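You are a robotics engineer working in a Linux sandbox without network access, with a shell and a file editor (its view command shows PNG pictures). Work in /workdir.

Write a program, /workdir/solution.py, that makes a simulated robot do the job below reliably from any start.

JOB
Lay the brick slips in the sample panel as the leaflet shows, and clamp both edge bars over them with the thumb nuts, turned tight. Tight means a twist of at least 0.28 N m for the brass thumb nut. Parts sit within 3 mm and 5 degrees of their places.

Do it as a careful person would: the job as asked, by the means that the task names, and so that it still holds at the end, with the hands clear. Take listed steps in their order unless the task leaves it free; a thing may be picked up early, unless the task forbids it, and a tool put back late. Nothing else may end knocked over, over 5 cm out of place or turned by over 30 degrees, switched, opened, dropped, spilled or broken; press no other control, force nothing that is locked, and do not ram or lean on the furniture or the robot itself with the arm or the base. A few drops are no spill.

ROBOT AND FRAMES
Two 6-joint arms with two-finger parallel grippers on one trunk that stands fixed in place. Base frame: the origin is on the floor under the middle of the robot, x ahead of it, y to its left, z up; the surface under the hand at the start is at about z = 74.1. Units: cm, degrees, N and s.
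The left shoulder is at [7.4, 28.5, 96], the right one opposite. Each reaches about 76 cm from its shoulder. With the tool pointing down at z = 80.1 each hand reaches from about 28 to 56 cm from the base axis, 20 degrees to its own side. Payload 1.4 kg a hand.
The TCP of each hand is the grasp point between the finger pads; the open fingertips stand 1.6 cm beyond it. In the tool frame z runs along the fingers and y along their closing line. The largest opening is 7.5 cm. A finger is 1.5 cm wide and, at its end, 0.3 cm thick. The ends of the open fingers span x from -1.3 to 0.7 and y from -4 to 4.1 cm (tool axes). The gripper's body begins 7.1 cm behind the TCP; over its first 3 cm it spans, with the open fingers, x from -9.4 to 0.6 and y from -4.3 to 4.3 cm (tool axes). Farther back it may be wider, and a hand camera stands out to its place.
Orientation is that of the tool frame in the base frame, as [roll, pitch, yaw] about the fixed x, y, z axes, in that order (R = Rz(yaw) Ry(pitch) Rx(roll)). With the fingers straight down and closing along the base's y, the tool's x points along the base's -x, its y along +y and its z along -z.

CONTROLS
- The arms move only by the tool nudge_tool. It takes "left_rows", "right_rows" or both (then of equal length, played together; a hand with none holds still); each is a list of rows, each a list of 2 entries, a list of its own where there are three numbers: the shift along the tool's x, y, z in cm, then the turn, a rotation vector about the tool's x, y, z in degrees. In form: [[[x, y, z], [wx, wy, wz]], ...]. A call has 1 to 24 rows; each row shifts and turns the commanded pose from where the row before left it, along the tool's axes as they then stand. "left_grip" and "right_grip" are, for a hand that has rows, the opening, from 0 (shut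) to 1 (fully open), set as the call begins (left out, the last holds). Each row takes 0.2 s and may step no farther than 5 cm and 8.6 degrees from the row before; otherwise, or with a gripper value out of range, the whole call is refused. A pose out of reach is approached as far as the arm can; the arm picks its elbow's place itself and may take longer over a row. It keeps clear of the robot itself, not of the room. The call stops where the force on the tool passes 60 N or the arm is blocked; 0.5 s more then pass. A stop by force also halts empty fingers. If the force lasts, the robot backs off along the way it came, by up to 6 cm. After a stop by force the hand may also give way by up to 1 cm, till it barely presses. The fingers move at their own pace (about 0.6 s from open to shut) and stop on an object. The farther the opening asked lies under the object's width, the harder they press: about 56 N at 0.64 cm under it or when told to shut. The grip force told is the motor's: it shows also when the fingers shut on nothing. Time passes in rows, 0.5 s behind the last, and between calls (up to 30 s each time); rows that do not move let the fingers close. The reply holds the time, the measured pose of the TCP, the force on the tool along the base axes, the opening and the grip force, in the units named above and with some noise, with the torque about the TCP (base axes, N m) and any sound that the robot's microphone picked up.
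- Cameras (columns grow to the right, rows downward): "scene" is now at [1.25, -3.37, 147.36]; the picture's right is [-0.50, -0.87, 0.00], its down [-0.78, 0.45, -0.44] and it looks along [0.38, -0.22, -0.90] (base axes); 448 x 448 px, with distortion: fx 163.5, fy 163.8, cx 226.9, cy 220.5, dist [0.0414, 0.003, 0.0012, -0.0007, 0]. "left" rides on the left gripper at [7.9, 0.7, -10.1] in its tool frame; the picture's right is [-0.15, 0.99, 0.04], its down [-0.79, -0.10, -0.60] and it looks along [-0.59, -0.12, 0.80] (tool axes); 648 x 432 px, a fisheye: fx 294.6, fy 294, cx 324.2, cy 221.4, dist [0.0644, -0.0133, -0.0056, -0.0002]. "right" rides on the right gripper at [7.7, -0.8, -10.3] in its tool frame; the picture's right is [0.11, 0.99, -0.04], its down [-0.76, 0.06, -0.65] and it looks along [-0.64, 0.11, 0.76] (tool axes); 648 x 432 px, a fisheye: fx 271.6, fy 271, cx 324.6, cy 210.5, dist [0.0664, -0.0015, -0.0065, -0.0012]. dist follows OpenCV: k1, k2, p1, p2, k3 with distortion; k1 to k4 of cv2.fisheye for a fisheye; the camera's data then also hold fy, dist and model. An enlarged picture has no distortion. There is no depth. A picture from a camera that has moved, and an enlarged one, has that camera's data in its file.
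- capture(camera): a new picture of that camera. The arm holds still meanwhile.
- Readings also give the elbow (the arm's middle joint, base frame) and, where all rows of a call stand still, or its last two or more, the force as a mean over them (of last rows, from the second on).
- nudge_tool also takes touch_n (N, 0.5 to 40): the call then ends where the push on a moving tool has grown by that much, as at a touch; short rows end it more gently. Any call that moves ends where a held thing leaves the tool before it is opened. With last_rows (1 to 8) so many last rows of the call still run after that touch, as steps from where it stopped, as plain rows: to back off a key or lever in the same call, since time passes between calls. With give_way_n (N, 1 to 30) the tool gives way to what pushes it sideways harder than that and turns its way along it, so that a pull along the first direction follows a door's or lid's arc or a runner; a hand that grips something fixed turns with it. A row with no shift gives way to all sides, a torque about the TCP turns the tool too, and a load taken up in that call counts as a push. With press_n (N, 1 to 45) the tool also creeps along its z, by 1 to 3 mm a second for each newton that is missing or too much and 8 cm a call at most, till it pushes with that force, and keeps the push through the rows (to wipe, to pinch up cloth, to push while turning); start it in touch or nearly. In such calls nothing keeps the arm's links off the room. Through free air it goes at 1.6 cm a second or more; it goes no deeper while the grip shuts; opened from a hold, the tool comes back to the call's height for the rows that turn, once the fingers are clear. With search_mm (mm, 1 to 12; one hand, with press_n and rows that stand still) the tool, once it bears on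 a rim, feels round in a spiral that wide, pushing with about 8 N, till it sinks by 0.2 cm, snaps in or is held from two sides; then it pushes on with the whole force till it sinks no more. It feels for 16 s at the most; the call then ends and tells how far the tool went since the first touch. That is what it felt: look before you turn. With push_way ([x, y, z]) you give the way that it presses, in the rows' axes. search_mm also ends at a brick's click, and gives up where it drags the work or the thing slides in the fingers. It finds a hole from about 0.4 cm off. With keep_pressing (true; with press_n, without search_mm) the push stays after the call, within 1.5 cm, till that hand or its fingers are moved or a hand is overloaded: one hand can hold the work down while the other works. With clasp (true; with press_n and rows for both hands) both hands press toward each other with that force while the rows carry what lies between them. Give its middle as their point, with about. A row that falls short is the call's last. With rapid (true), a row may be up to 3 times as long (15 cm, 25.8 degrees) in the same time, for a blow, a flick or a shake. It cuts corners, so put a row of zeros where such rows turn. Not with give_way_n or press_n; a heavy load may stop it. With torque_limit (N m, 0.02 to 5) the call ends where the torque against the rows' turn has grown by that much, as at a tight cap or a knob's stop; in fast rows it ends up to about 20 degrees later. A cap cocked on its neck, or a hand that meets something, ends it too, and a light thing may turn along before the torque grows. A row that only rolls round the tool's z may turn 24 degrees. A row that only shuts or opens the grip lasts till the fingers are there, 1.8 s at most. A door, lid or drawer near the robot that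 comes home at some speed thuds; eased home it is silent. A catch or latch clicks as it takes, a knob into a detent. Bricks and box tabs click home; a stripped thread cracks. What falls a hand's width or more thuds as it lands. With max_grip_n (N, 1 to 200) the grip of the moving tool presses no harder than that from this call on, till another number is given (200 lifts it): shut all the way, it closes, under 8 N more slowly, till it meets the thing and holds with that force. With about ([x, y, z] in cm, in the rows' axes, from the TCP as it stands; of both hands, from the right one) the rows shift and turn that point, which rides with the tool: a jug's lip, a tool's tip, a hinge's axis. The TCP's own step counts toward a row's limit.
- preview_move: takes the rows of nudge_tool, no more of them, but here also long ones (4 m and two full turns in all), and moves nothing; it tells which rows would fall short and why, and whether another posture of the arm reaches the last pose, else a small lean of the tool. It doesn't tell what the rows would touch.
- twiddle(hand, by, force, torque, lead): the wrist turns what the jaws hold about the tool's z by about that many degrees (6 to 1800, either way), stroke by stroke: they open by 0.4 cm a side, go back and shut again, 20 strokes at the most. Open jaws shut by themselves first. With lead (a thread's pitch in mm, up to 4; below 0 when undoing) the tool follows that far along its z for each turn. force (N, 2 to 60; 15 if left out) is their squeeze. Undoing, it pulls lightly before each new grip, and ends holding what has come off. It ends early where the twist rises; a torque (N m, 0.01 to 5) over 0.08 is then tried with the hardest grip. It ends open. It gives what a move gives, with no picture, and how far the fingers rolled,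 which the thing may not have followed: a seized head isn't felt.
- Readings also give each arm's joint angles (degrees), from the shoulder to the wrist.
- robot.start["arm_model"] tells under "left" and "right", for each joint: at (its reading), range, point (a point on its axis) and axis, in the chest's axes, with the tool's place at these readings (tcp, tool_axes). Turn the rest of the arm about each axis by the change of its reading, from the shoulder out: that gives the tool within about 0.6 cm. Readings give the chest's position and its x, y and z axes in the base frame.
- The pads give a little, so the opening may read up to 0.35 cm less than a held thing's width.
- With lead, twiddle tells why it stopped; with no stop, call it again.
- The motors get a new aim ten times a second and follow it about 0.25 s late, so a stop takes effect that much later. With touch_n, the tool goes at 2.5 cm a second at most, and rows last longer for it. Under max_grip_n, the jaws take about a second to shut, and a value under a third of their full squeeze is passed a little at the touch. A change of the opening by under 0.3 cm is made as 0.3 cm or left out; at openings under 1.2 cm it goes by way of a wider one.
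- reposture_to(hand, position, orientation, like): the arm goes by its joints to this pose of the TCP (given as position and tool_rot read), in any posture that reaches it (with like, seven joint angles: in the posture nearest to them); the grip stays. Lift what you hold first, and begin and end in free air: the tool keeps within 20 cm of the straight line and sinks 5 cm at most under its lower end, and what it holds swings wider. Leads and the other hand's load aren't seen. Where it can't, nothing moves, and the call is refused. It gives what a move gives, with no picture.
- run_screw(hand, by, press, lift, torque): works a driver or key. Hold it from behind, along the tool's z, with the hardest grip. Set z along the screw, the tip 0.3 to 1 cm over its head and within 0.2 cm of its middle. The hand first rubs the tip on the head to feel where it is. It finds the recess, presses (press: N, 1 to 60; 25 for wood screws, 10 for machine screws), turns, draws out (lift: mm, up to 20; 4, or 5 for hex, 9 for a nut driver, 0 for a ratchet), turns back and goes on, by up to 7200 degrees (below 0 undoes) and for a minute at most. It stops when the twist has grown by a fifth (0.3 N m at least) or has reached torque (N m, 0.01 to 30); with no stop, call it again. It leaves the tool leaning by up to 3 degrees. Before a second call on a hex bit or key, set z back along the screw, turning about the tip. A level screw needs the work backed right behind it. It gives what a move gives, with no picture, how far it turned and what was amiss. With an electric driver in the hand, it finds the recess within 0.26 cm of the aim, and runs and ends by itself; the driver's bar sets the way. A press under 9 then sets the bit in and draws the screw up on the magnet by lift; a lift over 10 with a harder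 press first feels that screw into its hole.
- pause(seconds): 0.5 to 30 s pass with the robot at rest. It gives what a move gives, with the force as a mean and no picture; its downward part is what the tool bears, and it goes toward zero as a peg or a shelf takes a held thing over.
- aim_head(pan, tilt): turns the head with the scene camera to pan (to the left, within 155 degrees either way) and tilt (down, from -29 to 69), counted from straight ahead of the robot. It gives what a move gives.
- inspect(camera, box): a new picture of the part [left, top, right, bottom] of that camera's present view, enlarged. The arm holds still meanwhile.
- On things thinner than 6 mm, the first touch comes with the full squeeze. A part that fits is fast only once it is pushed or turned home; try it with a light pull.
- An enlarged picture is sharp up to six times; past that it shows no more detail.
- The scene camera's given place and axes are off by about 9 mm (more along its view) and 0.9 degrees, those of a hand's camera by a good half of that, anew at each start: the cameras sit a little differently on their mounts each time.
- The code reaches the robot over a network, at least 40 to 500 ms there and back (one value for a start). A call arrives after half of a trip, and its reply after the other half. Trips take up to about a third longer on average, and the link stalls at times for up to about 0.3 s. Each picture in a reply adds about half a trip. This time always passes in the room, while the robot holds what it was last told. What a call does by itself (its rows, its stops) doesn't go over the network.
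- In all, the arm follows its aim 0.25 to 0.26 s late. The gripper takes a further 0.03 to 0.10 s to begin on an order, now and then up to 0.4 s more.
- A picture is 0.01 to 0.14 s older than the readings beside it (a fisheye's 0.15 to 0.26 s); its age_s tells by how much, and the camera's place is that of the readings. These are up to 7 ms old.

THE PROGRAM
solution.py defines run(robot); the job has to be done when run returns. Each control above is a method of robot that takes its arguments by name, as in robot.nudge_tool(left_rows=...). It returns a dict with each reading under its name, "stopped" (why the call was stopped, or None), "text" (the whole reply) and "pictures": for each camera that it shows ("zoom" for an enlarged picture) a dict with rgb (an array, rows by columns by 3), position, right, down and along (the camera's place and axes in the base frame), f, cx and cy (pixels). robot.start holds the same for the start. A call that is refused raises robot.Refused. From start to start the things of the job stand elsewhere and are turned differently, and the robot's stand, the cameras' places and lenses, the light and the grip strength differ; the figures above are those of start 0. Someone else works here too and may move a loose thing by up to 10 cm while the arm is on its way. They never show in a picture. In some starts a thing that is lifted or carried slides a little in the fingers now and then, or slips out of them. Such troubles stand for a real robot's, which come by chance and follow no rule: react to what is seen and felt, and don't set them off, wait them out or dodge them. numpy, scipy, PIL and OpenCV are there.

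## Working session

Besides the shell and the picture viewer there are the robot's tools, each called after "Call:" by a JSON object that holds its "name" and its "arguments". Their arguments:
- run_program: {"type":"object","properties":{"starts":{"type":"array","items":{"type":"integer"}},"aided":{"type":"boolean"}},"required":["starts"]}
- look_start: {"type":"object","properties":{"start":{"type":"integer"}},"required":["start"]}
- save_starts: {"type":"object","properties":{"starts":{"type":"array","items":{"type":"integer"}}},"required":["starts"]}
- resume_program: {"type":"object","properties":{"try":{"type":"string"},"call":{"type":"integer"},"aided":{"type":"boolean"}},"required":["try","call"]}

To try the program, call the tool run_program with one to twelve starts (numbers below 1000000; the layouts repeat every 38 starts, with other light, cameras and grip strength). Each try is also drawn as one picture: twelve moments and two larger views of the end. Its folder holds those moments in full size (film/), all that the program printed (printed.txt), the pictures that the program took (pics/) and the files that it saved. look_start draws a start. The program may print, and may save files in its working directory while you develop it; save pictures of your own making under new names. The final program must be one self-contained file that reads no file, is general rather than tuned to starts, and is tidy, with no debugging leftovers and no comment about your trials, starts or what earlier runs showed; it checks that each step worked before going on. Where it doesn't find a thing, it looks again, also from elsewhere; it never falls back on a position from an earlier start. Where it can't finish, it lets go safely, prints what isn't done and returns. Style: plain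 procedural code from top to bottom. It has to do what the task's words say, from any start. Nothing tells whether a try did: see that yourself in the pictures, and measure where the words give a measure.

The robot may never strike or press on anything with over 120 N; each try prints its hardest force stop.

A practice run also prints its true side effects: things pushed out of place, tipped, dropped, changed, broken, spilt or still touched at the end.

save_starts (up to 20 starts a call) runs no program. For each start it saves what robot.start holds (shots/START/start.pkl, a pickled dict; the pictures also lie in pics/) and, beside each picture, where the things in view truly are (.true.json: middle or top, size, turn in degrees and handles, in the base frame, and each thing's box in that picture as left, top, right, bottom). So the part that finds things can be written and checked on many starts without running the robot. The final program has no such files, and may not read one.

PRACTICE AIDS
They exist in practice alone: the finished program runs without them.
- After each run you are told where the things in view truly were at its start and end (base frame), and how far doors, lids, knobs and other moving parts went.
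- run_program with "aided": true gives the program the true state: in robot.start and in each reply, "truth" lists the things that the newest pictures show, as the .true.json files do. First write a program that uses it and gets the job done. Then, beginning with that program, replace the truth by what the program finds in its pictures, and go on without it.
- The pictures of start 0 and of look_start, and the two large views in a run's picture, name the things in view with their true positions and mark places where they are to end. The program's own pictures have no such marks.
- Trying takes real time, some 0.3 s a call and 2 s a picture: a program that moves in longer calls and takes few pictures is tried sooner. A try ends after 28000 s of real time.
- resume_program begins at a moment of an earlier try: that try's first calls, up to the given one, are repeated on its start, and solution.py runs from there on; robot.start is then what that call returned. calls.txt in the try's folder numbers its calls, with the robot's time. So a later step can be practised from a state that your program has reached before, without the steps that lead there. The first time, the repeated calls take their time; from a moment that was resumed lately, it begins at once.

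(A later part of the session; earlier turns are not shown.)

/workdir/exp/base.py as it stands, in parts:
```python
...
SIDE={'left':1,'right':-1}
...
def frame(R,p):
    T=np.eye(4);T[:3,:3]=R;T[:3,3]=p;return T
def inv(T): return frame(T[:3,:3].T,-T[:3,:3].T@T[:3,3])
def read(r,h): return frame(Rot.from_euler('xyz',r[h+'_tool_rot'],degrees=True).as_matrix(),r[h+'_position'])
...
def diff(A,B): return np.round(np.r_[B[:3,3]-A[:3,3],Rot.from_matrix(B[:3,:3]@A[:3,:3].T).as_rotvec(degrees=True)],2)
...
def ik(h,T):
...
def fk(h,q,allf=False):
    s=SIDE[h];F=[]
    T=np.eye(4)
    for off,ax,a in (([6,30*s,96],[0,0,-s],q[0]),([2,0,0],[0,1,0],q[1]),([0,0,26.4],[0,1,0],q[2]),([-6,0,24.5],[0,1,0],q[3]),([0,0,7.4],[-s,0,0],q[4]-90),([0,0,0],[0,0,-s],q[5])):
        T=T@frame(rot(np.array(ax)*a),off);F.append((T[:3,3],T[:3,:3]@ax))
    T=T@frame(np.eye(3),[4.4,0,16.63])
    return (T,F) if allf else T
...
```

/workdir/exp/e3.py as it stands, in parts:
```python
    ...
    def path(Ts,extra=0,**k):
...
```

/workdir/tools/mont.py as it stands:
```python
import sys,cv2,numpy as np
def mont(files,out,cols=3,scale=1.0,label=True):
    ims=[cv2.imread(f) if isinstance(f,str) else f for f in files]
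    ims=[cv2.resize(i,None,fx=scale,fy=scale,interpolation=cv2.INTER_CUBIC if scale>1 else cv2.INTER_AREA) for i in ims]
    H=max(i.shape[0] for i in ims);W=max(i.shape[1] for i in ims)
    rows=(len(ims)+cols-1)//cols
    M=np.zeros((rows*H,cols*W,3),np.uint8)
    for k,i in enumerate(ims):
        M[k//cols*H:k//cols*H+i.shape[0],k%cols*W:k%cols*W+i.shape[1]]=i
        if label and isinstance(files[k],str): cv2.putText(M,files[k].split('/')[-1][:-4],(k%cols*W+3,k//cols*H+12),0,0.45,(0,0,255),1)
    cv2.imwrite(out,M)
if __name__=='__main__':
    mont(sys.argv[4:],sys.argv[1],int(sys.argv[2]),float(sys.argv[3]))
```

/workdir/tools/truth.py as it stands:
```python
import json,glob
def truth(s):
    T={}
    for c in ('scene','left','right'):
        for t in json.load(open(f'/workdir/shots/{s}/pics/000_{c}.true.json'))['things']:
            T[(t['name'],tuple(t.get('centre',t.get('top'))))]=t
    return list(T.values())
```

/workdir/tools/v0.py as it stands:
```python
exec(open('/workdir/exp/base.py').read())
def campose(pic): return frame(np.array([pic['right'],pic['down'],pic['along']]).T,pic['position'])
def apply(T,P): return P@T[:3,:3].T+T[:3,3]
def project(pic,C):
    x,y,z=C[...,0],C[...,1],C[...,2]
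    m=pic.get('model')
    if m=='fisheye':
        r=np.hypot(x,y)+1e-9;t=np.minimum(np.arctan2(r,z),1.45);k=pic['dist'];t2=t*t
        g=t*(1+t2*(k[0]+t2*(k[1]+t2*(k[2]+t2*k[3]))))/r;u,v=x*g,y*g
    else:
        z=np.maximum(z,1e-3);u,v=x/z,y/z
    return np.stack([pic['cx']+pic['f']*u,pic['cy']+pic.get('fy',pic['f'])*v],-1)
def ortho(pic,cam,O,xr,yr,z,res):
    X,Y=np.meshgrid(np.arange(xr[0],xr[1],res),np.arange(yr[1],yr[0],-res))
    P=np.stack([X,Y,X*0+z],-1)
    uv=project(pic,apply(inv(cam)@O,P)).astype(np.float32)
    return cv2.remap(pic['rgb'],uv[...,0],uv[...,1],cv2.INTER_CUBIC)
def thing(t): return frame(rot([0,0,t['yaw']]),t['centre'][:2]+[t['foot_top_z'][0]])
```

```bash
cd /workdir; cat runs/008_start21/out.txt; F=($(ls runs/008_start21/pics/*zoom.png)); python3 tools/mont.py /tmp/a.png 3 0.85 ${F[@]:0:9}
```

```text
7.5
5.61
3.8
2.31
0.0
plain 1.0999999999999943 [-0.021  0.56  -0.012 -0.28   0.323  1.585] [0.154 0.178 0.352 0.267 0.493 0.091] [ 0.785  0.733 -1.165  0.849  0.089 -0.801] [0.22  0.486 0.361 0.25  0.018 0.23 ]
d6 2.3000000000000043 [-0.138  0.407 -0.249 -0.509  0.552  1.562] [0.043 0.054 0.167 0.101 0.193 0.149] [ 0.719  0.846 -0.739  0.626  0.172 -0.839] [0.037 0.325 0.212 0.098 0.068 0.125]
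d10 3.1000000000000085 [-0.21   0.406 -0.282 -0.585  0.665  1.799] [0.059 0.04  0.149 0.143 0.205 0.139] [ 0.785  0.823 -0.601  0.645  0.187 -1.01 ] [0.063 0.315 0.243 0.199 0.05  0.102]
d16 4.299999999999997 [-0.176  0.374 -0.246 -0.614  0.689  2.046] [0.057 0.055 0.17  0.127 0.223 0.138] [ 0.741  0.817 -0.68   0.762  0.205 -1.304] [0.084 0.251 0.107 0.15  0.07  0.175]
w10 3.5 [-0.092  0.4   -0.156 -0.536  0.552  2.325] [0.099 0.074 0.094 0.132 0.132 0.12 ] [ 0.726  0.738 -0.78   0.784  0.204 -1.594] [0.095 0.151 0.252 0.15  0.078 0.185]
```

View /tmp/a.png

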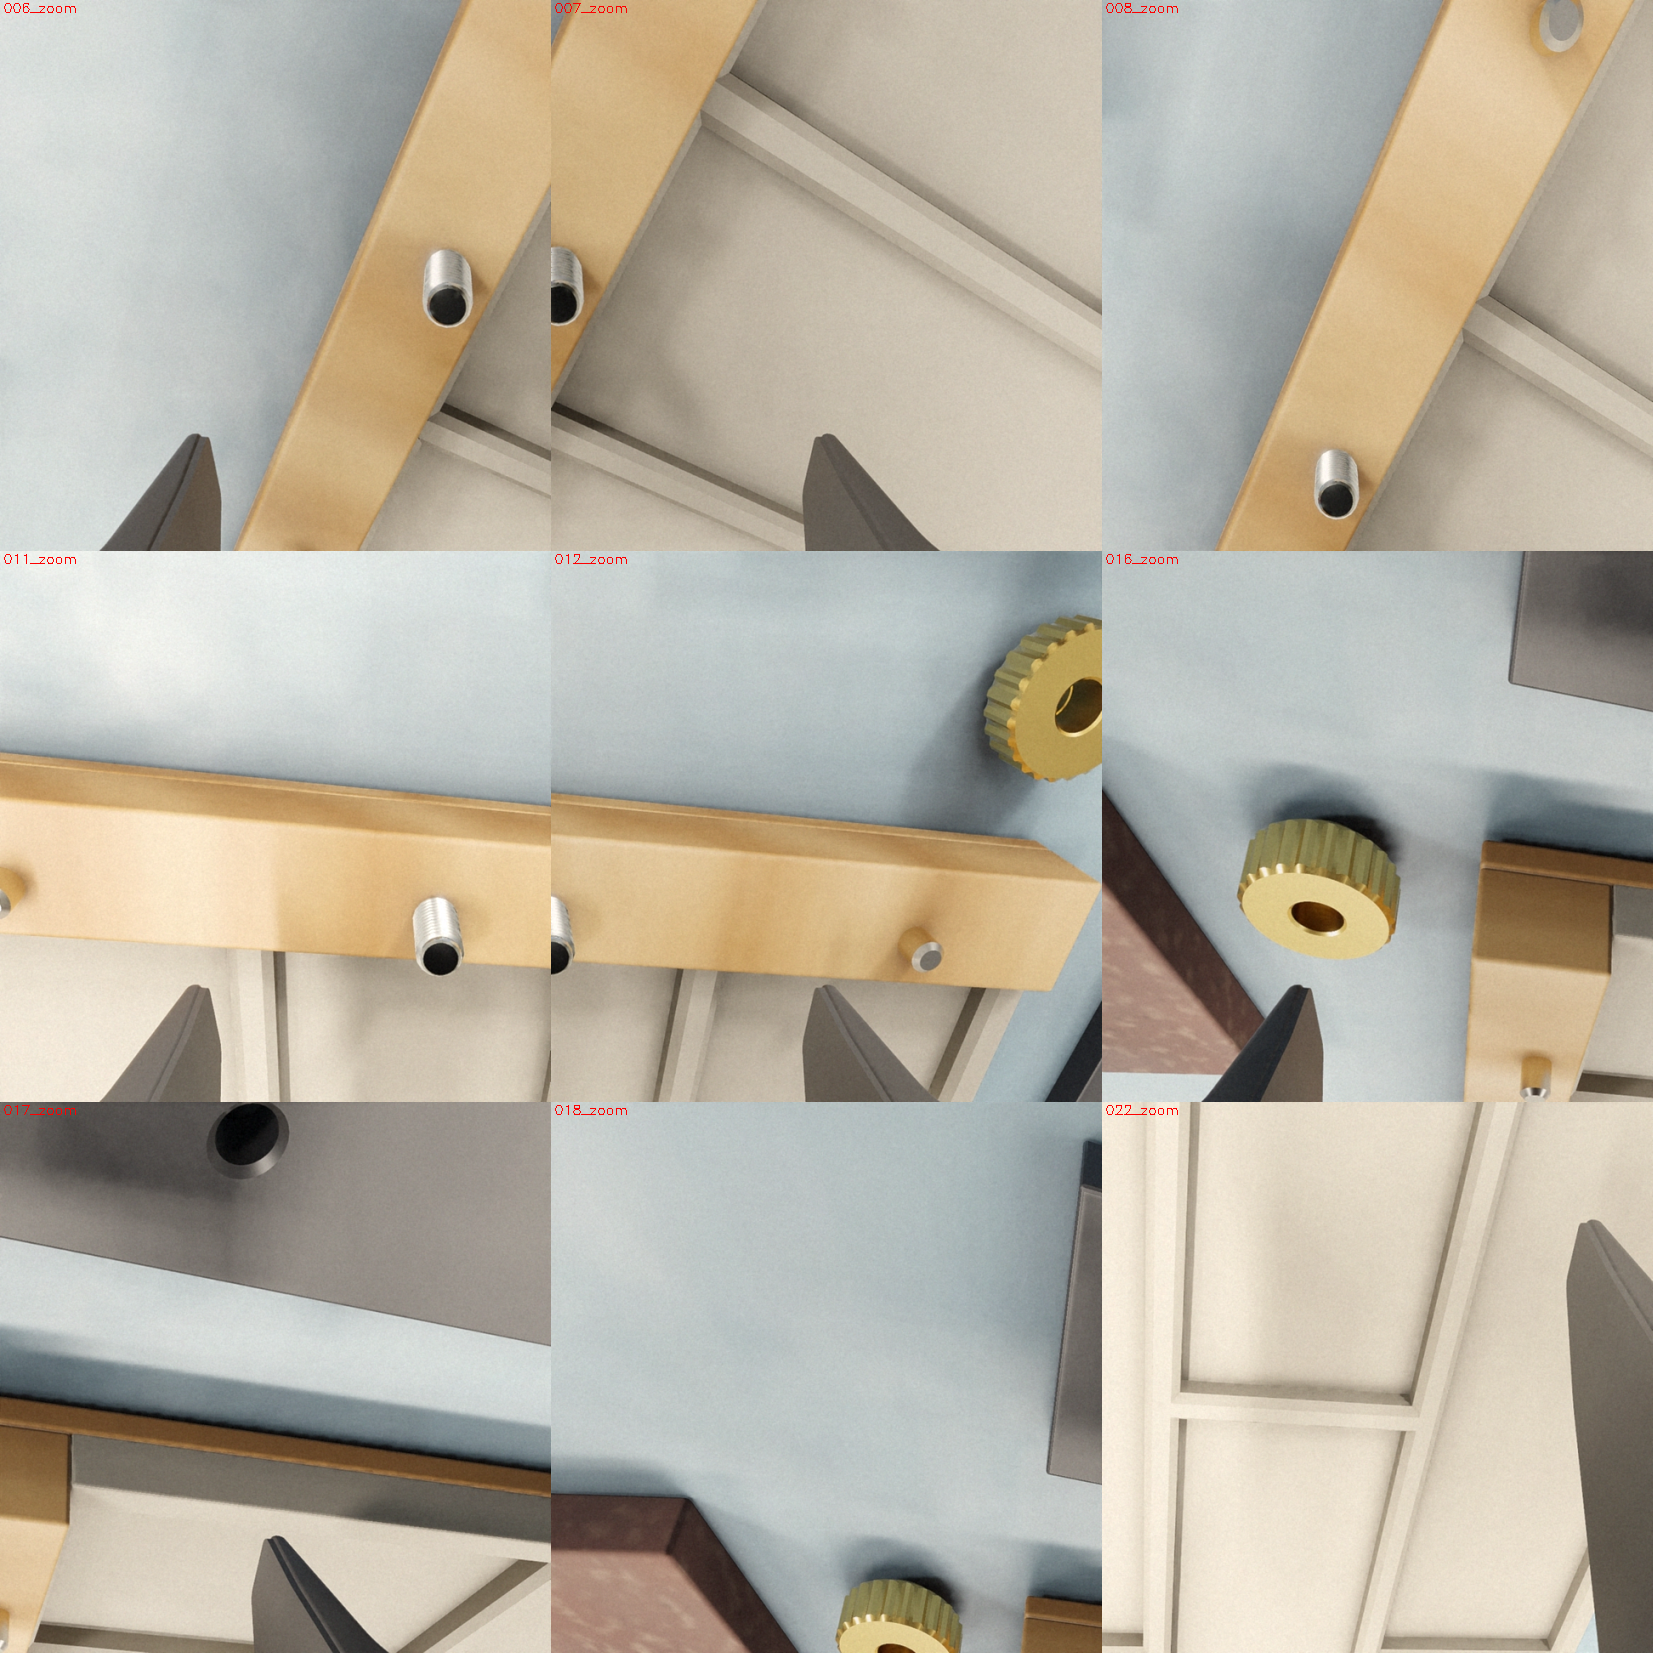

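```bash
cd /workdir; cat > tools/v1.py <<'E'
exec(open('/workdir/tools/v0.py').read())
import time
def features(pic):
    if 'feat' not in pic:
        L=np.log(cv2.GaussianBlur(pic['rgb'].astype(np.float32),(0,0),0.7)+30)
        pic['feat']=np.dstack([L@np.float32([.3,.55,.15]),L[...,0]-L[...,2],1.5*(L[...,0]-L[...,1])])
    return pic['feat']
ANY,DARK,COLD,LIGHT=(0,0,0),(-1,0,0),(0,-1,-.5),(1,0,0)
def seg(a,b,out,hint,tag=0,gap=0.8,trim=0.35):
    a,b=np.array(a,float),np.array(b,float);L=np.linalg.norm(b-a);t=(b-a)/L
    n=max(1,int(round(L/gap)));s=np.linspace(trim,L-trim,n) if n>1 else np.array([L/2])
    return np.c_[a+s[:,None]*t,np.tile(np.r_[t,out,hint,tag],(n,1))]
def box_edges(lo,hi,eye,hint,tag,gap=0.8):
    E=[]
    for ax in (0,1):
        for sg,c in ((-1,lo),(1,hi)):
            out=np.eye(3)[ax]*sg
            a,b=np.array(lo,float),np.array(hi,float);a[ax]=b[ax]=c[ax];a[2]=b[2]=hi[2]
            slope=(eye[ax]-c[ax])*sg/(eye[2]-hi[2])
            if slope<0: E.append(seg(a,b,out+[0,0,1],hint,tag+ax,gap))
            elif slope>0.15:
                E.append(seg(a,b,out-[0,0,1],DARK,tag+2+ax,gap))
    return E
def hidden(eye,P,lo,hi):
    d=P-eye+1e-9;t0,t1=(np.array(lo)-eye)/d,(np.array(hi)-eye)/d
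    near,far=np.minimum(t0,t1).max(1),np.maximum(t0,t1).min(1)
    return (near<far)&(near<1)&(far>0)
G=dict(zr=1.6,cl=0.08,zt=2.6,ri=20.3,ro=22.6,ry=10.4,ty=10.4,pitch=6.7,j=1.0,zo=1.75)
def pockets(g):
    j=g['j'];p=g['pitch'];hl=(19.4-j)/2
    return [(s*(9.7+j/2),0,9.7) for s in (-1,1)]+[(0,s*p,9.7) for s in (-1,1)]+[(a*(9.7+j+hl/2),s*p,hl/2) for s in (-1,1) for a in (-1,1)]
def panel_edges(eye,g=G,keep=None):
    E=[];c=g['cl'];z=g['zr']
    for (x,y,l),(x0,y0,l0) in zip(pockets(g),pockets(G0)):
        for sg in (-1,1):
            sl=(y0+sg*2.9-eye[1])*sg/(eye[2]-1.6)
            if sl>-0.8: E.append(seg([x0-l0,y+sg*(2.85+c),z],[x0+l0,y+sg*(2.85+c),z],[0,-sg,0],DARK,0 if sl>0.25 else 1,1.2))
            sl=(x0+sg*l0-eye[0])*sg/(eye[2]-1.6)
            if sl>-0.8: E.append(seg([x+sg*(l+c),y0-2.85,z],[x+sg*(l+c),y0+2.85,z],[-sg,0,0],DARK,(2 if sl>0.25 else 3)+(2 if abs(x0+sg*l0)>19 else 0),.7))
    R=[]
    for sg in (-1,1):
        for xx,x0,o,tag in ((g['ri'],20.3,-sg,6),(g['ro'],22.6,sg,8)):
            sl=(eye[0]-sg*x0)*o/(eye[2]-2.6)
            if sl<0 or sl>.2: R.append(seg([sg*xx,-10.4,g['zt']],[sg*xx,10.4,g['zt']],[o,0,0],COLD if sl<0 else DARK,tag+(sl>0)))
        for o in (-1,1):
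            sl=(eye[1]-o*10.4)*o/(eye[2]-2.6)
            if sl<0 or sl>.2: R.append(seg([sg*20.3,o*g['ry'],g['zt']],[sg*22.6,o*g['ry'],g['zt']],[0,o,0],COLD if sl<0 else DARK,10+(sl>0),.6))
        sl=(eye[1]-sg*10.4)*sg/(eye[2]-1.7)
        if sl<0 or sl>.2: E.append(seg([-20,sg*g['ty'],g['zo']],[20,sg*g['ty'],g['zo']],[0,sg,0],ANY if sl<0 else DARK,12+(sl>0),1.2))
    E=np.vstack(E);R=np.vstack(R)
    if keep is None:
        keep=~(hidden(eye,E[:,:3],[20.15,-10.5,0],[22.7,10.5,2.7])|hidden(eye,E[:,:3],[-22.7,-10.5,0],[-20.15,10.5,2.7]))
    return np.vstack([E[keep],R]),keep
G0=dict(G)
def twist(d,pivot):
    R=Rot.from_rotvec(d[3:]).as_matrix();return frame(R,d[:3]+pivot-R@pivot)
def scan(pic,X,E,reach,K=6):
    C=apply(X,E[:,:3]);uv=project(pic,C)
    Jp=np.stack([(project(pic,C+1e-3*e)-uv)/1e-3 for e in np.eye(3)],-1)
    t=np.einsum('nij,nj->ni',Jp,E[:,3:6]@X[:3,:3].T);t/=np.linalg.norm(t,axis=1,keepdims=True)+1e-9
    n=t[:,::-1]*[1,-1];n*=np.sign(np.einsum('ni,nij,nj->n',n,Jp,E[:,6:9]@X[:3,:3].T))[:,None]
    s=np.arange(-reach-2,reach+3)
    g=0
    for o in (-2,0,2):
        m=(uv[:,None]+o*t[:,None]+s[:,None]*n[:,None]).astype(np.float32)
        f=cv2.remap(features(pic),m[...,0],m[...,1],cv2.INTER_LINEAR,borderMode=cv2.BORDER_REPLICATE);g=g+(f[:,2:]-f[:,:-2])/6
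        if o==0: free=cv2.remap(pic['free'],m[...,0],m[...,1],cv2.INTER_NEAREST)[:,2:-2]>0
    h=E[:,None,9:12]
    mag=np.linalg.norm(g,axis=2)
    mag=np.where(h[...,0]!=0,np.maximum((g*h).sum(2),0),mag*np.where((g*h).sum(2)>=0,1,.2))
    a,b,c=mag[:,:-2],mag[:,1:-1],mag[:,2:]
    w=np.where((b>a)&(b>=c)&free,b*b/(b*b+0.012**2)*(0.6+0.4*b/(b+.05)),0)
    pos=s[2:-2]+0.5*(a-c)/np.minimum(a-2*b+c,-1e-9)
    i=np.argsort(-w,1)[:,:K]
    W=np.take_along_axis(w,i,1);D=np.where(W>0,np.take_along_axis(pos,i,1),1e3)
    return C,uv,n,np.einsum('ni,nij->nj',n,Jp),D,W,free
def fit(pic,X0,model,B,pivot,seed=0):
    rng=np.random.default_rng(seed);m=B.shape[1];u=np.zeros(m)
    for temp in (1.0,0.3,0.08,0,0):
        X=twist(B@u,pivot)@X0
        E=model(np.linalg.inv(X)[:3,3])
        C,uv,n,Jn,D,W,free=scan(pic,X,E,int(4+56*temp))
        J=np.c_[Jn,np.cross(C-pivot,Jn)]@B
        use=free.any(1);J,D,W=J[use],D[use],W[use]
        if temp:
            U=np.zeros((1,m));step=temp*1.2;spread=np.linalg.norm(J,axis=1)
            s=np.arange(-64,65,dtype=np.float32);N=len(J)
            while step*np.median(spread)>max(0.7,temp*3):
                U=np.r_[U,U[rng.integers(len(U),size=1200)]+step*rng.normal(size=(1200,m))]
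                sig=np.maximum(0.3*step*spread,1.2)[:,None,None]
                tab=(W[:,None]*np.maximum(0,1-np.abs(s[:,None]-D[:,None])/(2*sig))).max(2).astype(np.float32)
                idx=np.clip(U.astype(np.float32)@J.T.astype(np.float32)+64.5,0,128).astype(np.int32)+129*np.arange(N,dtype=np.int32)
                sc=tab.ravel()[idx].sum(1)-0.002*N*((U+u)**2).sum(1)
                U=U[np.argsort(-sc)[:30]];step*=0.55
            du=U[0]
        else: du=np.zeros(m)
        for sig in ((4,3) if temp==1 else (3,2,1.5) if temp else (1.5,1,1)):
            r=D-(J@du)[:,None];w=W*np.exp(-r*r/(2*(sig+.5)**2));k=w.argmax(1);ar=np.arange(len(k))
            r=r[ar,k];w=W[ar,k]*np.exp(-r*r/(2*sig**2))
            H=J.T@(J*w[:,None])+np.eye(m)
            du=du+np.linalg.solve(H,J.T@(w*r)-(u+du))
        u=u+du
    seen=free[use][:,free.shape[1]//2]
    return twist(B@u,pivot)@X0,dict(score=w.sum()/max(seen.sum(),1),n=seen.sum(),u=u,uv=uv[use],nrm=n[use],d=D[ar,k],w=w,use=use,eye=np.linalg.inv(X)[:3,3],tag=E[use,12],H=H)
def handmask(pics):
    A=np.array([cv2.GaussianBlur(p['rgb'],(0,0),1).max(2) for p in pics])
    hi=np.percentile(A,85,axis=0);m=(hi>0.72*np.median(hi[:150,200:450])).astype(np.uint8)
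    m=cv2.morphologyEx(m,cv2.MORPH_OPEN,np.ones((9,9),np.uint8))
    n,l=cv2.connectedComponents(m);m=(l==l[80,324]).astype(np.uint8)
    return cv2.erode(m,np.ones((7,7),np.uint8),borderValue=0)
def draw(pic,info):
    im=pic['rgb'][...,::-1].copy()
    for p,w in zip(info['uv'],info['w']):
        cv2.circle(im,(int(p[0]*16),int(p[1]*16)),16,(0,160,0) if w>.3 else (0,0,255),-1,cv2.LINE_AA,4)
    cv2.putText(im,'%.2f %d'%(info['score'],info['n']),(280,420),0,.7,(0,255,255),2)
    return im
E
cat > /tmp/k.py <<'E'
exec(open('/workdir/tools/v1.py').read())
import sys;sys.path.insert(0,'/workdir/tools');from mont import mont
out=[];ims=[]
for st in (1,21,3):
  log=pickle.load(open(f'/workdir/runs/007_start{st}/log.pkl','rb'))
  t=[t for t in log[0]['truth'] if t['name']=='sample panel'][0];k=t['size'][0]/45.2
  O=thing(t)@np.diag([k,k,k,1])
  for h in SIDE:
    L=[r for r in log if r.get('hand')==h];free=handmask([r['pictures'][h] for r in L]);sc=[];t0=time.time()
    for r in L:
        pic=r['pictures'][h];pic['free']=free;cam=campose(pic)
        piv=apply(inv(cam),read(r,h)[:3,3])
        X,info=max((fit(pic,inv(cam)@O,lambda e:panel_edges(e)[0],np.diag([.8,.8,.8,.045,.045,.045]),piv,sd) for sd in range(2)),key=lambda a:a[1]['w'].sum())
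        sc.append(round(info['score'],2));del pic['feat']
        out.append(dict(st=st,h=h,X=X,info=info,O=O,read=read(r,h),cmd=r['cmd'],small=r.get('small'),pic={a:b for a,b in pic.items() if a not in('rgb','free')}))
        if len(sc) in(1,): ims.append(draw(pic,info))
    print(st,h,np.array(sc),time.time()-t0)
pickle.dump(out,open('/tmp/fits.pkl','wb'));mont(ims,'/tmp/a.png',2)
E
python3 /tmp/k.py
```

```text
1 left [0.75 0.75 0.75 0.75 0.75 0.75 0.74 0.74 0.62 0.67 0.71 0.67 0.67 0.67 0.67 0.67 0.67 0.69 0.71 0.69 0.66 0.74 0.74 0.75 0.75 0.74 0.74 0.72 0.73 0.7  0.66
 0.62 0.76 0.69] 3.7639174461364746
1 right [0.68 0.66 0.73 0.73 0.73 0.73 0.72 0.75 0.75 0.69 0.75 0.59 0.66 0.65 0.65 0.65 0.66 0.63 0.69 0.72 0.66 0.66 0.69 0.68 0.7  0.69 0.69 0.61 0.65 0.68 0.63
 0.67 0.75 0.64] 3.488323211669922
21 left [0.67 0.74 0.64 0.64 0.63 0.64 0.63 0.63 0.61 0.61 0.61 0.67 0.62 0.61 0.61 0.62 0.62 0.66 0.72 0.64 0.65 0.67 0.61 0.61 0.62 0.61 0.61 0.65 0.68 0.72 0.62
 0.67 0.58 0.63] 3.550812005996704
21 right [0.61 0.66 0.67 0.65 0.65 0.65 0.64 0.65 0.64 0.73 0.6  0.63 0.65 0.65 0.65 0.65 0.65 0.6  0.69 0.68 0.68 0.59 0.71 0.7  0.7  0.71 0.71 0.61 0.64 0.61 0.69
 0.63 0.69 0.67] 3.5813467502593994
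3 left [0.61 0.5  0.66 0.65 0.66 0.66 0.66 0.64 0.6  0.62 0.64 0.61 0.64 0.64 0.64 0.64 0.64 0.72 0.56 0.59 0.63 0.43 0.6  0.6  0.6  0.59 0.61 0.63 0.55 0.62 0.69
 0.59 0.52 0.69] 3.5313451290130615
3 right [0.54 0.66 0.63 0.63 0.63 0.63 0.63 0.53 0.61 0.59 0.64 0.57 0.62 0.61 0.6  0.61 0.61 0.55 0.62 0.65 0.57 0.57 0.62 0.61 0.61 0.61 0.61 0.63 0.63 0.63 0.7
 0.54 0.58 0.59] 3.4866528511047363
```

View /tmp/a.png

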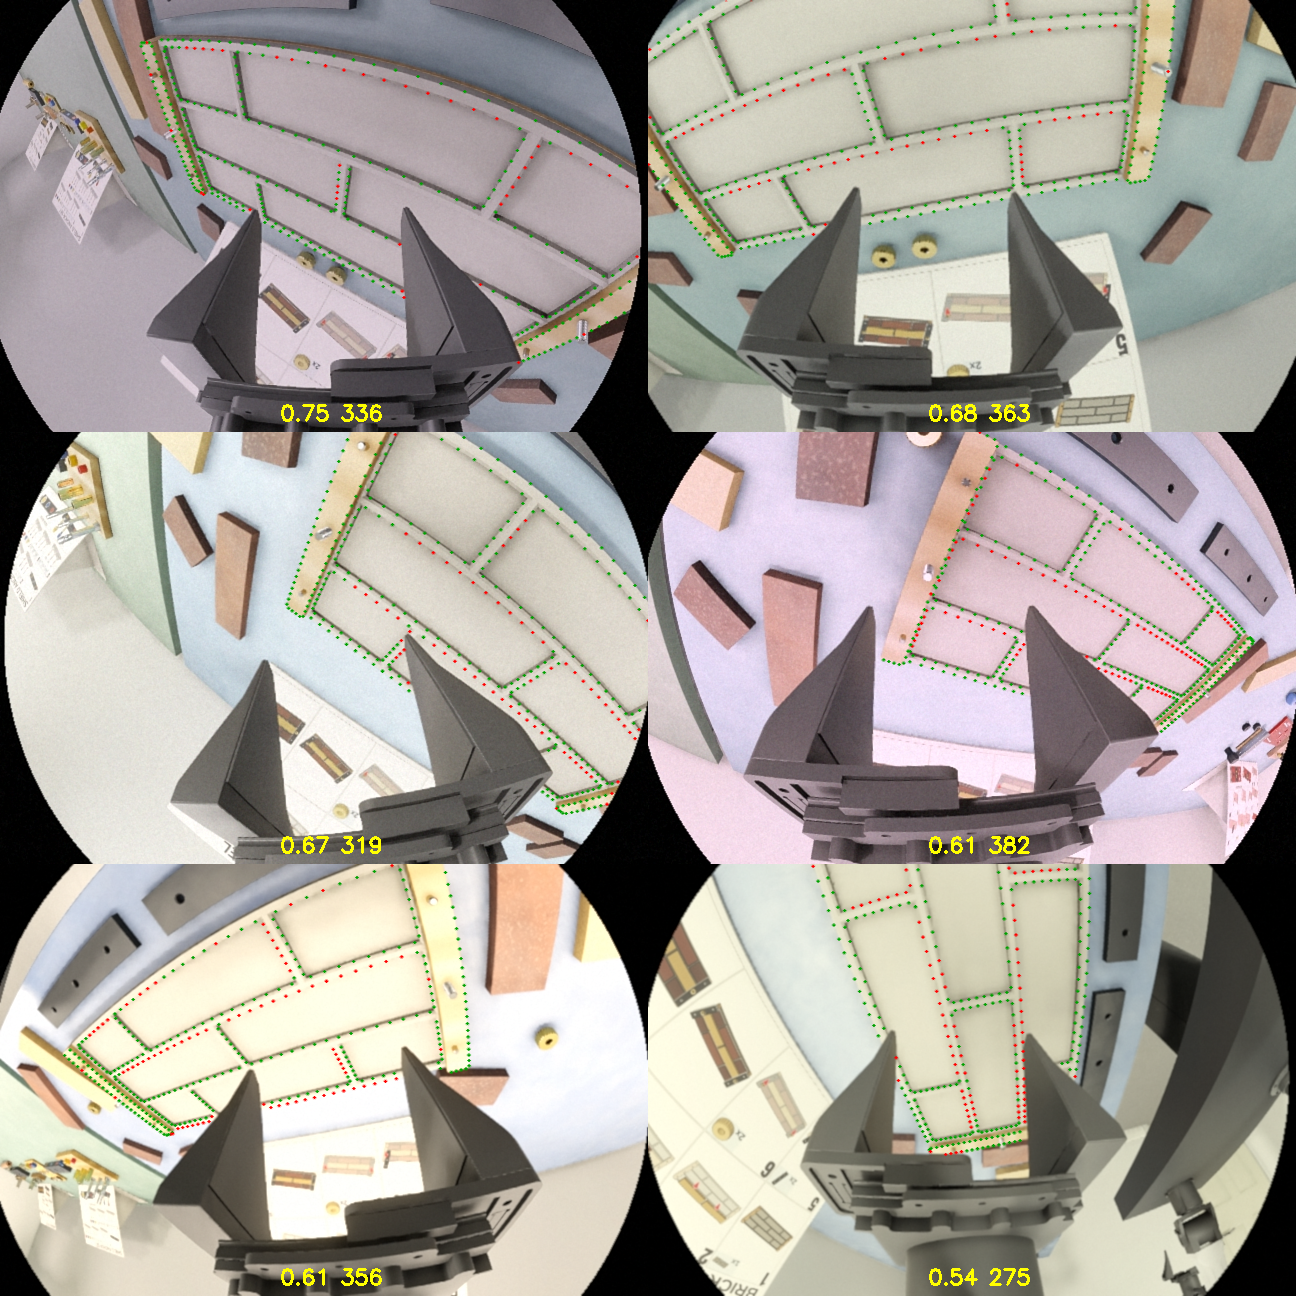

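```bash
cd /workdir; cat > /tmp/ba.py <<'E'
exec(open('/workdir/tools/v1.py').read())
F=pickle.load(open('/tmp/fits.pkl','rb'))
keys=['cl','zt','ri','ry','ty','pitch','j','zo','ro']
def solve(F,keys):
    A=[]
    for f in F:
        i=f['info'];X=f['X'];pic=f['pic'];E,keep=panel_edges(i['eye']);P=E[i['use'],:3]
        if i['score']<.55: continue
        C=apply(X,P);uv=project(pic,C);n=i['nrm']
        r=((i['uv']+i['d'][:,None]*n-uv)*n).sum(1)
        Jp=np.stack([((project(pic,apply(twist(e*1e-4,np.zeros(3)),C))-uv)*n).sum(1)/1e-4 for e in np.eye(6)],1)
        Jg=np.stack([((project(pic,apply(X,panel_edges(i['eye'],{**G,k:G[k]+1e-3},keep)[0][i['use'],:3]))-uv)*n).sum(1)/1e-3 for k in keys],1)
        g=abs(r)<4
        A.append((r[g],Jp[g],Jg[g],i['tag'][g]))
    x=np.zeros(len(keys));res=[a[0] for a in A]
    for it in range(12):
        H=0;b=0
        ws=[np.exp(-r*r/2/1.)*np.where(np.isin(a[3],(1,3,5)),.1,1) for r,a in zip(res,A)]
        for (r,Jp,Jg,t),w in zip(A,ws):
            M=np.linalg.solve(Jp.T@(Jp*w[:,None]),Jp.T*w);Jq=Jg-Jp@(M@Jg);H=H+Jq.T@(Jq*w[:,None]);b=b+Jq.T@(w*r)
        x=np.linalg.solve(H,b);res=[]
        for (r,Jp,Jg,t),w in zip(A,ws):
            r=r-Jg@x;res.append(r-Jp@np.linalg.solve(Jp.T@(Jp*w[:,None]),Jp.T@(w*r)))
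    print({k:round(float(G[k]+v),3) for k,v in zip(keys,x)})
    return np.concatenate(res),np.concatenate([a[3] for a in A])
for st in (1,21,3):
    for h in SIDE: solve([f for f in F if f['st']==st and f['h']==h],keys)
r,t=solve(F,keys)
for k in np.unique(t): print(k,(t==k).sum(),np.percentile(r[t==k],[10,25,50,75,90]))
E
python3 /tmp/ba.py
cat > /tmp/ke.py <<'E'
exec(open('/workdir/tools/v1.py').read())
F=pickle.load(open('/tmp/fits.pkl','rb'))
for st in (1,21,3):
  for h in SIDE:
    D=[]
    for f in F:
      if f['st']==st and f['h']==h:
        cam=f['O']@np.linalg.inv(f['X']);T=cam@inv(campose(f['pic']))@f['read']
        q=ik(h,f['read'])[0]
        D.append(np.r_[diff(f['read'],T),diff(np.eye(4),inv(f['read'])@T),ik(h,T)[0]-q])
        if st==1 and h=='right': print(q.round(0),D[-1][:6],D[-1][12:].round(2),f['small'] or '')
    D=np.array(D);print(st,h,'\n',D.mean(0).round(2),'\n',D.std(0).round(2))
E
python3 /tmp/ke.py; cd tools; python3 -c "
from truth import *
import numpy as np
R={}
for s in range(38):
    T=truth(s);k=[t for t in T if t['name']=='sample panel'][0]['size'][0]/45.2
    for t in T: R.setdefault(t['name'],[]).append(np.array(t['size'])/k)
for n,v in R.items(): print(n,np.mean(v,0).round(3),np.std(v,0).round(3))
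"
```

```text
{'cl': 0.136, 'zt': 2.595, 'ri': 20.389, 'ry': 10.454, 'ty': 10.412, 'pitch': 6.724, 'j': 1.091, 'zo': 1.879, 'ro': 22.716}
{'cl': 0.141, 'zt': 2.592, 'ri': 20.374, 'ry': 10.474, 'ty': 10.432, 'pitch': 6.717, 'j': 1.059, 'zo': 1.873, 'ro': 22.723}
{'cl': 0.155, 'zt': 2.598, 'ri': 20.381, 'ry': 10.447, 'ty': 10.439, 'pitch': 6.714, 'j': 1.077, 'zo': 1.836, 'ro': 22.702}
{'cl': 0.149, 'zt': 2.609, 'ri': 20.374, 'ry': 10.446, 'ty': 10.448, 'pitch': 6.723, 'j': 1.077, 'zo': 1.845, 'ro': 22.7}
{'cl': 0.146, 'zt': 2.596, 'ri': 20.355, 'ry': 10.445, 'ty': 10.428, 'pitch': 6.715, 'j': 1.056, 'zo': 1.847, 'ro': 22.701}
{'cl': 0.175, 'zt': 2.614, 'ri': 20.363, 'ry': 10.47, 'ty': 10.457, 'pitch': 6.719, 'j': 1.082, 'zo': 1.86, 'ro': 22.727}
{'cl': 0.149, 'zt': 2.601, 'ri': 20.377, 'ry': 10.458, 'ty': 10.434, 'pitch': 6.722, 'j': 1.075, 'zo': 1.865, 'ro': 22.714}
0.0 12079 [-0.289 -0.132 -0.     0.105  0.209]
1.0 12714 [-1.134 -0.778 -0.245  0.309  0.841]
2.0 4804 [-0.283 -0.162 -0.039  0.077  0.181]
3.0 4106 [-1.472 -0.845 -0.181  0.339  0.712]
4.0 3825 [-0.107 -0.044  0.018  0.084  0.175]
5.0 538 [-0.244 -0.082  0.139  0.33   0.668]
6.0 925 [-0.393 -0.262 -0.113  0.076  0.525]
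7.0 4097 [-0.15  -0.024  0.123  0.265  0.402]
8.0 4027 [-0.312 -0.09   0.086  0.272  0.571]
9.0 617 [-0.335 -0.209 -0.109 -0.014  0.081]
10.0 1492 [-1.399 -0.283 -0.014  0.209  0.434]
11.0 40 [-0.929 -0.752 -0.389 -0.039  0.51 ]
12.0 7455 [-0.302 -0.132 -0.008  0.113  0.223]
13.0 170 [-0.208 -0.057  0.076  0.179  0.24 ]
1 left 
 [ 0.39  0.42 -1.34  1.71  1.74  3.22 -0.06  0.04  1.19 -1.56  0.98 -3.16 -0.44  3.26 -3.6   2.77  0.85  2.75] 
 [0.66 0.33 0.24 0.52 0.81 0.23 0.9  0.68 0.14 1.61 1.13 0.2  0.51 1.93 4.31 2.91 0.36 0.53]
[21. 46. 63. 71. 90. 32.] [ 0.   -0.52 -0.27 -1.11  2.16  1.15] [-0.41  2.66 -3.73  3.48  0.27 -1.56] 
[ -7.  19. 106.  55.  90.  35.] [-0.08  0.08 -0.2   0.5   2.25  1.04] [ 0.14  2.16 -2.07  2.21 -0.18 -0.9 ] 
[28. 35. 91. 53. 90. 41.] [ 0.17 -0.91 -0.33 -1.51  2.08  0.86] [-1.    2.14 -2.39  2.79  0.42 -1.86] 
[28. 36. 90. 54. 90. 41.] [ 0.07 -0.81 -0.3  -1.49  2.07  1.01] [-0.81  2.04 -2.34  2.82  0.4  -1.81] 1
[28. 36. 91. 54. 90. 41.] [ 0.13 -0.99 -0.33 -1.55  2.19  0.83] [-1.08  2.1  -2.32  2.87  0.42 -1.9 ] 1
[28. 36. 90. 54. 90. 40.] [ 0.06 -0.79 -0.3  -1.5   2.13  0.99] [-0.78  2.09 -2.39  2.89  0.4  -1.76] 1
[28. 36. 91. 53. 90. 40.] [ 0.09 -0.93 -0.33 -1.54  2.23  0.85] [-0.99  2.13 -2.35  2.91  0.4  -1.83] 1
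[  8.  -2. 139.   9.  87.  35.] [-0.08 -0.28 -0.83 -1.03  2.47  1.06] [-0.4   2.57 -1.62  1.73 -0.22 -1.6 ] 
[ 10.   7. 134.  24.  91. -32.] [ 0.13 -0.37 -0.39 -0.3   2.09  0.88] [-0.85  2.26 -1.82  1.64 -0.48 -1.66] 
[34. 52. 59. 69. 90. 50.] [ 0.24 -1.11 -0.47 -2.04  1.98  0.81] [-1.    2.7  -3.62  3.69  0.62 -1.8 ] 
[ 40.  -5. 148.   3.  94. -38.] [ 0.34 -0.83 -0.87 -2.11  1.51  1.54] [-2.03  2.28 -0.6   0.6  -1.36 -3.39] 
[ 22.  15. 118.  47.  90. -62.] [ 0.22 -0.33 -0.37 -0.22  1.85  1.17] [-0.89  1.94 -1.51  1.4  -0.45 -2.06] 
[ 10.  40.  82.  58.  90. -55.] [ 0.19 -0.13 -0.33  0.15  1.75  1.16] [-0.31  2.09 -2.7   2.32 -0.45 -1.48] 
[ 10.  40.  82.  58.  90. -55.] [ 0.23 -0.32 -0.33  0.12  1.81  0.85] [-0.59  2.22 -2.9   2.45 -0.42 -1.44] 1
[ 10.  40.  82.  58.  90. -55.] [ 0.18 -0.11 -0.33  0.14  1.84  1.12] [-0.29  2.16 -2.8   2.43 -0.44 -1.41] 1
[ 10.  40.  82.  58.  90. -54.] [ 0.22 -0.37 -0.34  0.1   1.86  0.83] [-0.64  2.24 -2.91  2.5  -0.41 -1.47] 1
[ 10.  40.  82.  58.  90. -55.] [ 0.16 -0.11 -0.35  0.14  1.86  1.12] [-0.28  2.16 -2.74  2.4  -0.44 -1.4 ] 1
[ 12.  13. 135.  -2.  95. -92.] [ 0.27 -0.04 -0.94 -0.41  2.21  1.71] [-0.7   2.27 -1.72  1.55 -1.36 -2.  ] 
[ 31.  28. 101.  36.  90.  10.] [ 0.22 -1.03 -0.56 -1.99  1.86  0.83] [-1.11  2.   -1.91  2.53  0.28 -2.07] 
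[ 32.   7. 137.   2.  95. -59.] [ 0.31 -0.5  -0.92 -1.62  1.75  1.66] [-1.34  2.24 -1.11  1.01 -1.24 -2.78] 
[ 13.  36.  89.  55.  90. -28.] [ 0.2  -0.29 -0.23 -0.36  1.94  1.09] [-0.38  2.22 -2.83  2.57 -0.06 -1.47] 
[ 17.  46.  70.  64.  90. -44.] [ 0.29 -0.51 -0.37 -0.32  1.87  0.78] [-0.74  2.55 -3.45  2.78 -0.22 -1.52] 
[ 23.  24. 112.  31.  91. -54.] [ 0.17 -0.62 -0.6  -0.67  2.04  1.04] [-1.12  1.94 -1.66  1.83 -0.63 -2.07] 
[ 23.  23. 112.  31.  91. -54.] [ 0.21 -0.61 -0.62 -0.64  2.    1.08] [-1.14  1.99 -1.65  1.72 -0.66 -2.12] 1
[ 23.  23. 112.  30.  91. -54.] [ 0.22 -0.62 -0.58 -0.68  1.95  1.08] [-1.14  1.93 -1.67  1.77 -0.64 -2.13] 1
[ 23.  23. 112.  31.  91. -54.] [ 0.19 -0.6  -0.63 -0.68  2.04  1.08] [-1.11  2.   -1.63  1.74 -0.63 -2.1 ] 1
[ 23.  23. 112.  30.  91. -54.] [ 0.2  -0.62 -0.59 -0.67  1.97  1.07] [-1.13  1.9  -1.62  1.76 -0.65 -2.1 ] 1
[ -4.  32.  86.  62.  90. -46.] [ 0.32  0.1  -0.33  0.9   1.79  1.09] [-0.04  2.52 -3.07  2.42 -0.74 -1.14] 
[24. 28. 95. 58. 90. 81.] [-0.07 -0.78 -0.4  -1.31  2.52  0.8 ] [-0.91  2.16 -2.18  2.87  0.24 -1.71] 
[12. 31. 99. 50. 90. 61.] [-0.18 -0.4  -0.24 -0.63  2.59  1.1 ] [-0.43  2.16 -2.59  3.1   0.09 -1.52] 
[ 35.  34.  83.  63.  90. -22.] [ 0.35 -0.8  -0.4  -1.4   1.69  0.8 ] [-1.02  1.97 -1.85  2.06  0.26 -1.81] 
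[ 23.  -6. 144.   9.  96. -52.] [ 0.42 -0.39 -0.97 -0.94  1.98  1.86] [-1.64  2.94 -0.99 -0.02 -1.81 -3.02] 
[ -9.  20. 105.  39.  89.  19.] [-0.07  0.08 -0.44  0.42  2.34  1.09] [ 0.09  2.22 -2.26  2.42 -0.29 -0.96] 
[43. 42. 67. 71. 90.  4.] [ 0.49 -0.98 -0.46 -2.15  1.53  0.86] [-1.05  2.27 -2.36  2.66  0.56 -1.91] 
1 right 
 [ 0.17 -0.51 -0.47 -0.78  2.01  1.07  0.16 -0.4   0.44 -0.32  1.24 -1.07 -0.8   2.21 -2.22  2.23 -0.28 -1.82] 
 [0.15 0.34 0.21 0.81 0.25 0.26 0.39 0.35 0.19 1.76 0.76 0.28 0.46 0.24 0.72 0.76 0.59 0.5 ]
21 left 
 [ 0.44  0.55 -2.02  1.62  1.82 -1.82  0.65  0.06  1.92  1.57  1.21  1.81 -1.04  3.44 -1.01  0.06 -0.8  -2.76] 
 [0.29 0.23 0.26 0.68 0.39 0.21 0.48 0.65 0.17 1.32 0.97 0.21 0.27 0.93 1.5  1.09 0.43 0.31]
21 right 
 [ 0.9   0.32 -0.97 -3.61  0.42  2.83 -0.97 -0.14  1.15  0.75  1.52 -3.8   1.07  4.93 -5.66  2.77  2.45 -2.76] 
 [0.45 0.68 0.2  0.77 0.76 0.61 0.31 0.37 0.17 1.64 1.65 0.23 1.17 1.71 3.93 2.12 0.43 0.98]
3 left 
 [ 0.19  0.1  -0.85  1.88 -0.27 -0.35 -0.   -0.01  0.81 -1.11  1.16  0.62  0.28  2.21 -1.97  1.05  1.38 -0.33] 
 [0.35 0.16 0.12 0.29 0.43 0.19 0.4  0.35 0.06 0.86 0.58 0.13 0.3  1.43 2.9  1.76 0.3  0.29]
3 right 
 [ 0.05 -0.7   0.72 -0.2   1.67  2.43  0.59 -0.38 -0.78 -1.63  0.41 -2.38 -1.58 -0.24 -1.81  3.71 -1.47 -3.87] 
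 [0.36 0.31 0.23 1.05 0.39 0.26 0.27 0.28 0.19 0.91 0.78 0.27 0.57 0.81 1.28 0.6  0.24 0.6 ]
sample panel [45.2   20.804  4.402] [0.    0.035 0.031]
yellow brick slip [19.408  5.696  1.498] [0.036 0.029 0.029]
red brick slip [19.408  5.696  1.498] [0.036 0.029 0.029]
brown half slip [9.206 5.696 1.498] [0.028 0.029 0.029]
edge bar [ 3.8   20.005  0.997] [0.027 0.031 0.035]
brass thumb nut [2.598 2.598 1.497] [0.029 0.029 0.029]
fence nut [2.541 2.541 1.469] [0.18  0.18  0.101]
cross screwdriver [20.398  3.396  3.091] [1.162 0.186 0.179]
leaflet [41.172 18.882 26.004] [3.191 1.462 2.011]
handle knob [3.312 3.312 4.919] [0.197 0.197 0.293]
```

```bash
cd /workdir; sed -i "s/^G=dict.*/G=dict(zr=1.6,cl=0.14,zt=2.6,ri=20.3,ro=22.62,ry=10.4,ty=10.4,pitch=6.7,j=1.0,zo=1.86)/" tools/v1.py; python3 /tmp/k.py >/dev/null; cat > /tmp/ke.py <<'E'
exec(open('/workdir/tools/v1.py').read())
F=pickle.load(open('/tmp/fits.pkl','rb'))
def cols(h,T,use):
    q=ik(h,T)[0];_,Fr=fk(h,q,True);p=T[:3,3];R=T[:3,:3];C=[]
    def jr(o,a): return np.r_[np.radians(np.cross(a,p-o)),a]
    J=[jr(*f) for f in Fr]
    if 'j' in use: C+=J
    if 'b' in use: C+=[np.r_[e,0,0,0] for e in np.eye(3)]
    if 'B' in use: C+=[jr(Fr[0][0],e) for e in np.eye(3)[:2]]
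    if 'm' in use: C+=[np.r_[e,0,0,0] for e in R.T]
    if 'M' in use: C+=[np.r_[0,0,0,e] for e in R.T[:2]]
    if 'g' in use:
        g=p-R@[4.4,0,12]
        C+=[J[i]*np.cross(g-Fr[i][0],[0,0,-1])@Fr[i][1]/30 for i in (1,2,3)]
    if 's' in use: C+=[J[i]*(q[i]-[0,30,90,50,90,0][i])/60 for i in (0,1,2,3,5)]
    if 'l' in use: C+=[np.r_[(Fr[i+1][0]-Fr[i][0])/26,0,0,0] for i in (1,2)]
    return np.array(C).T
for use in ('bm','jm','jbm','jbmM','jbmg','jbmMg','jbBmMg','jbmMgs','jbBmMgsl'):
 print(use)
 for st in (1,21,3):
  for h in SIDE:
    A=[];y=[]
    for f in F:
      if f['st']==st and f['h']==h and f['info']['score']>.5:
        cam=f['O']@np.linalg.inv(f['X']);T=cam@inv(campose(f['pic']))@f['read']
        y.append(diff(f['read'],T));A.append(cols(h,f['read'],use))
    A=np.vstack(A);y=np.concatenate(y);x=np.linalg.solve(A.T@A+.003*np.eye(A.shape[1]),A.T@y)
    print('  ',(y-A@x).reshape(-1,6).std(0).round(2),x.round(1) if use in('jbmMg','jbBmMgsl') else '')
E
python3 /tmp/ke.py
```

```text
bm
   [0.22 0.13 0.32 0.54 0.82 0.22] 
   [0.12 0.31 0.2  0.81 0.28 0.24] 
   [0.17 0.22 0.29 0.71 0.42 0.21] 
   [0.22 0.18 0.19 0.79 0.85 0.62] 
   [0.12 0.13 0.14 0.28 0.31 0.2 ] 
   [0.15 0.22 0.18 1.14 0.37 0.27] 
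jm
   [0.1  0.12 0.08 0.46 0.42 0.22] 
   [0.11 0.29 0.23 0.44 0.25 0.28] 
   [0.13 0.21 0.15 0.24 0.37 0.24] 
   [0.21 0.19 0.16 0.25 0.45 0.25] 
   [0.11 0.15 0.09 0.29 0.25 0.19] 
   [0.13 0.21 0.16 0.23 0.23 0.2 ] 
jbm
   [0.1  0.1  0.08 0.49 0.38 0.22] 
   [0.06 0.12 0.09 0.41 0.25 0.26] 
   [0.09 0.11 0.1  0.22 0.28 0.22] 
   [0.07 0.12 0.06 0.25 0.45 0.25] 
   [0.09 0.09 0.07 0.28 0.21 0.18] 
   [0.06 0.1  0.07 0.23 0.24 0.2 ] 
jbmM
   [0.09 0.1  0.09 0.24 0.17 0.22] 
   [0.05 0.1  0.09 0.24 0.16 0.21] 
   [0.09 0.11 0.1  0.24 0.2  0.21] 
   [0.06 0.12 0.06 0.18 0.16 0.21] 
   [0.09 0.08 0.07 0.19 0.16 0.17] 
   [0.06 0.1  0.07 0.19 0.19 0.22] 
jbmgTraceback (most recent call last):
  File "/tmp/ke.py", line 26, in <module>
    y.append(diff(f['read'],T));A.append(cols(h,f['read'],use))
                                         ~~~~^^^^^^^^^^^^^^^^^
  File "/tmp/ke.py", line 14, in cols
    C+=[J[i]*np.cross(g-Fr[i][0],[0,0,-1])@Fr[i][1]/30 for i in (1,2,3)]
        ~~~~^~~~~~~~~~~~~~~~~~~~~~~~~~~~~~
ValueError: operands could not be broadcast together with shapes (6,) (3,) 
```

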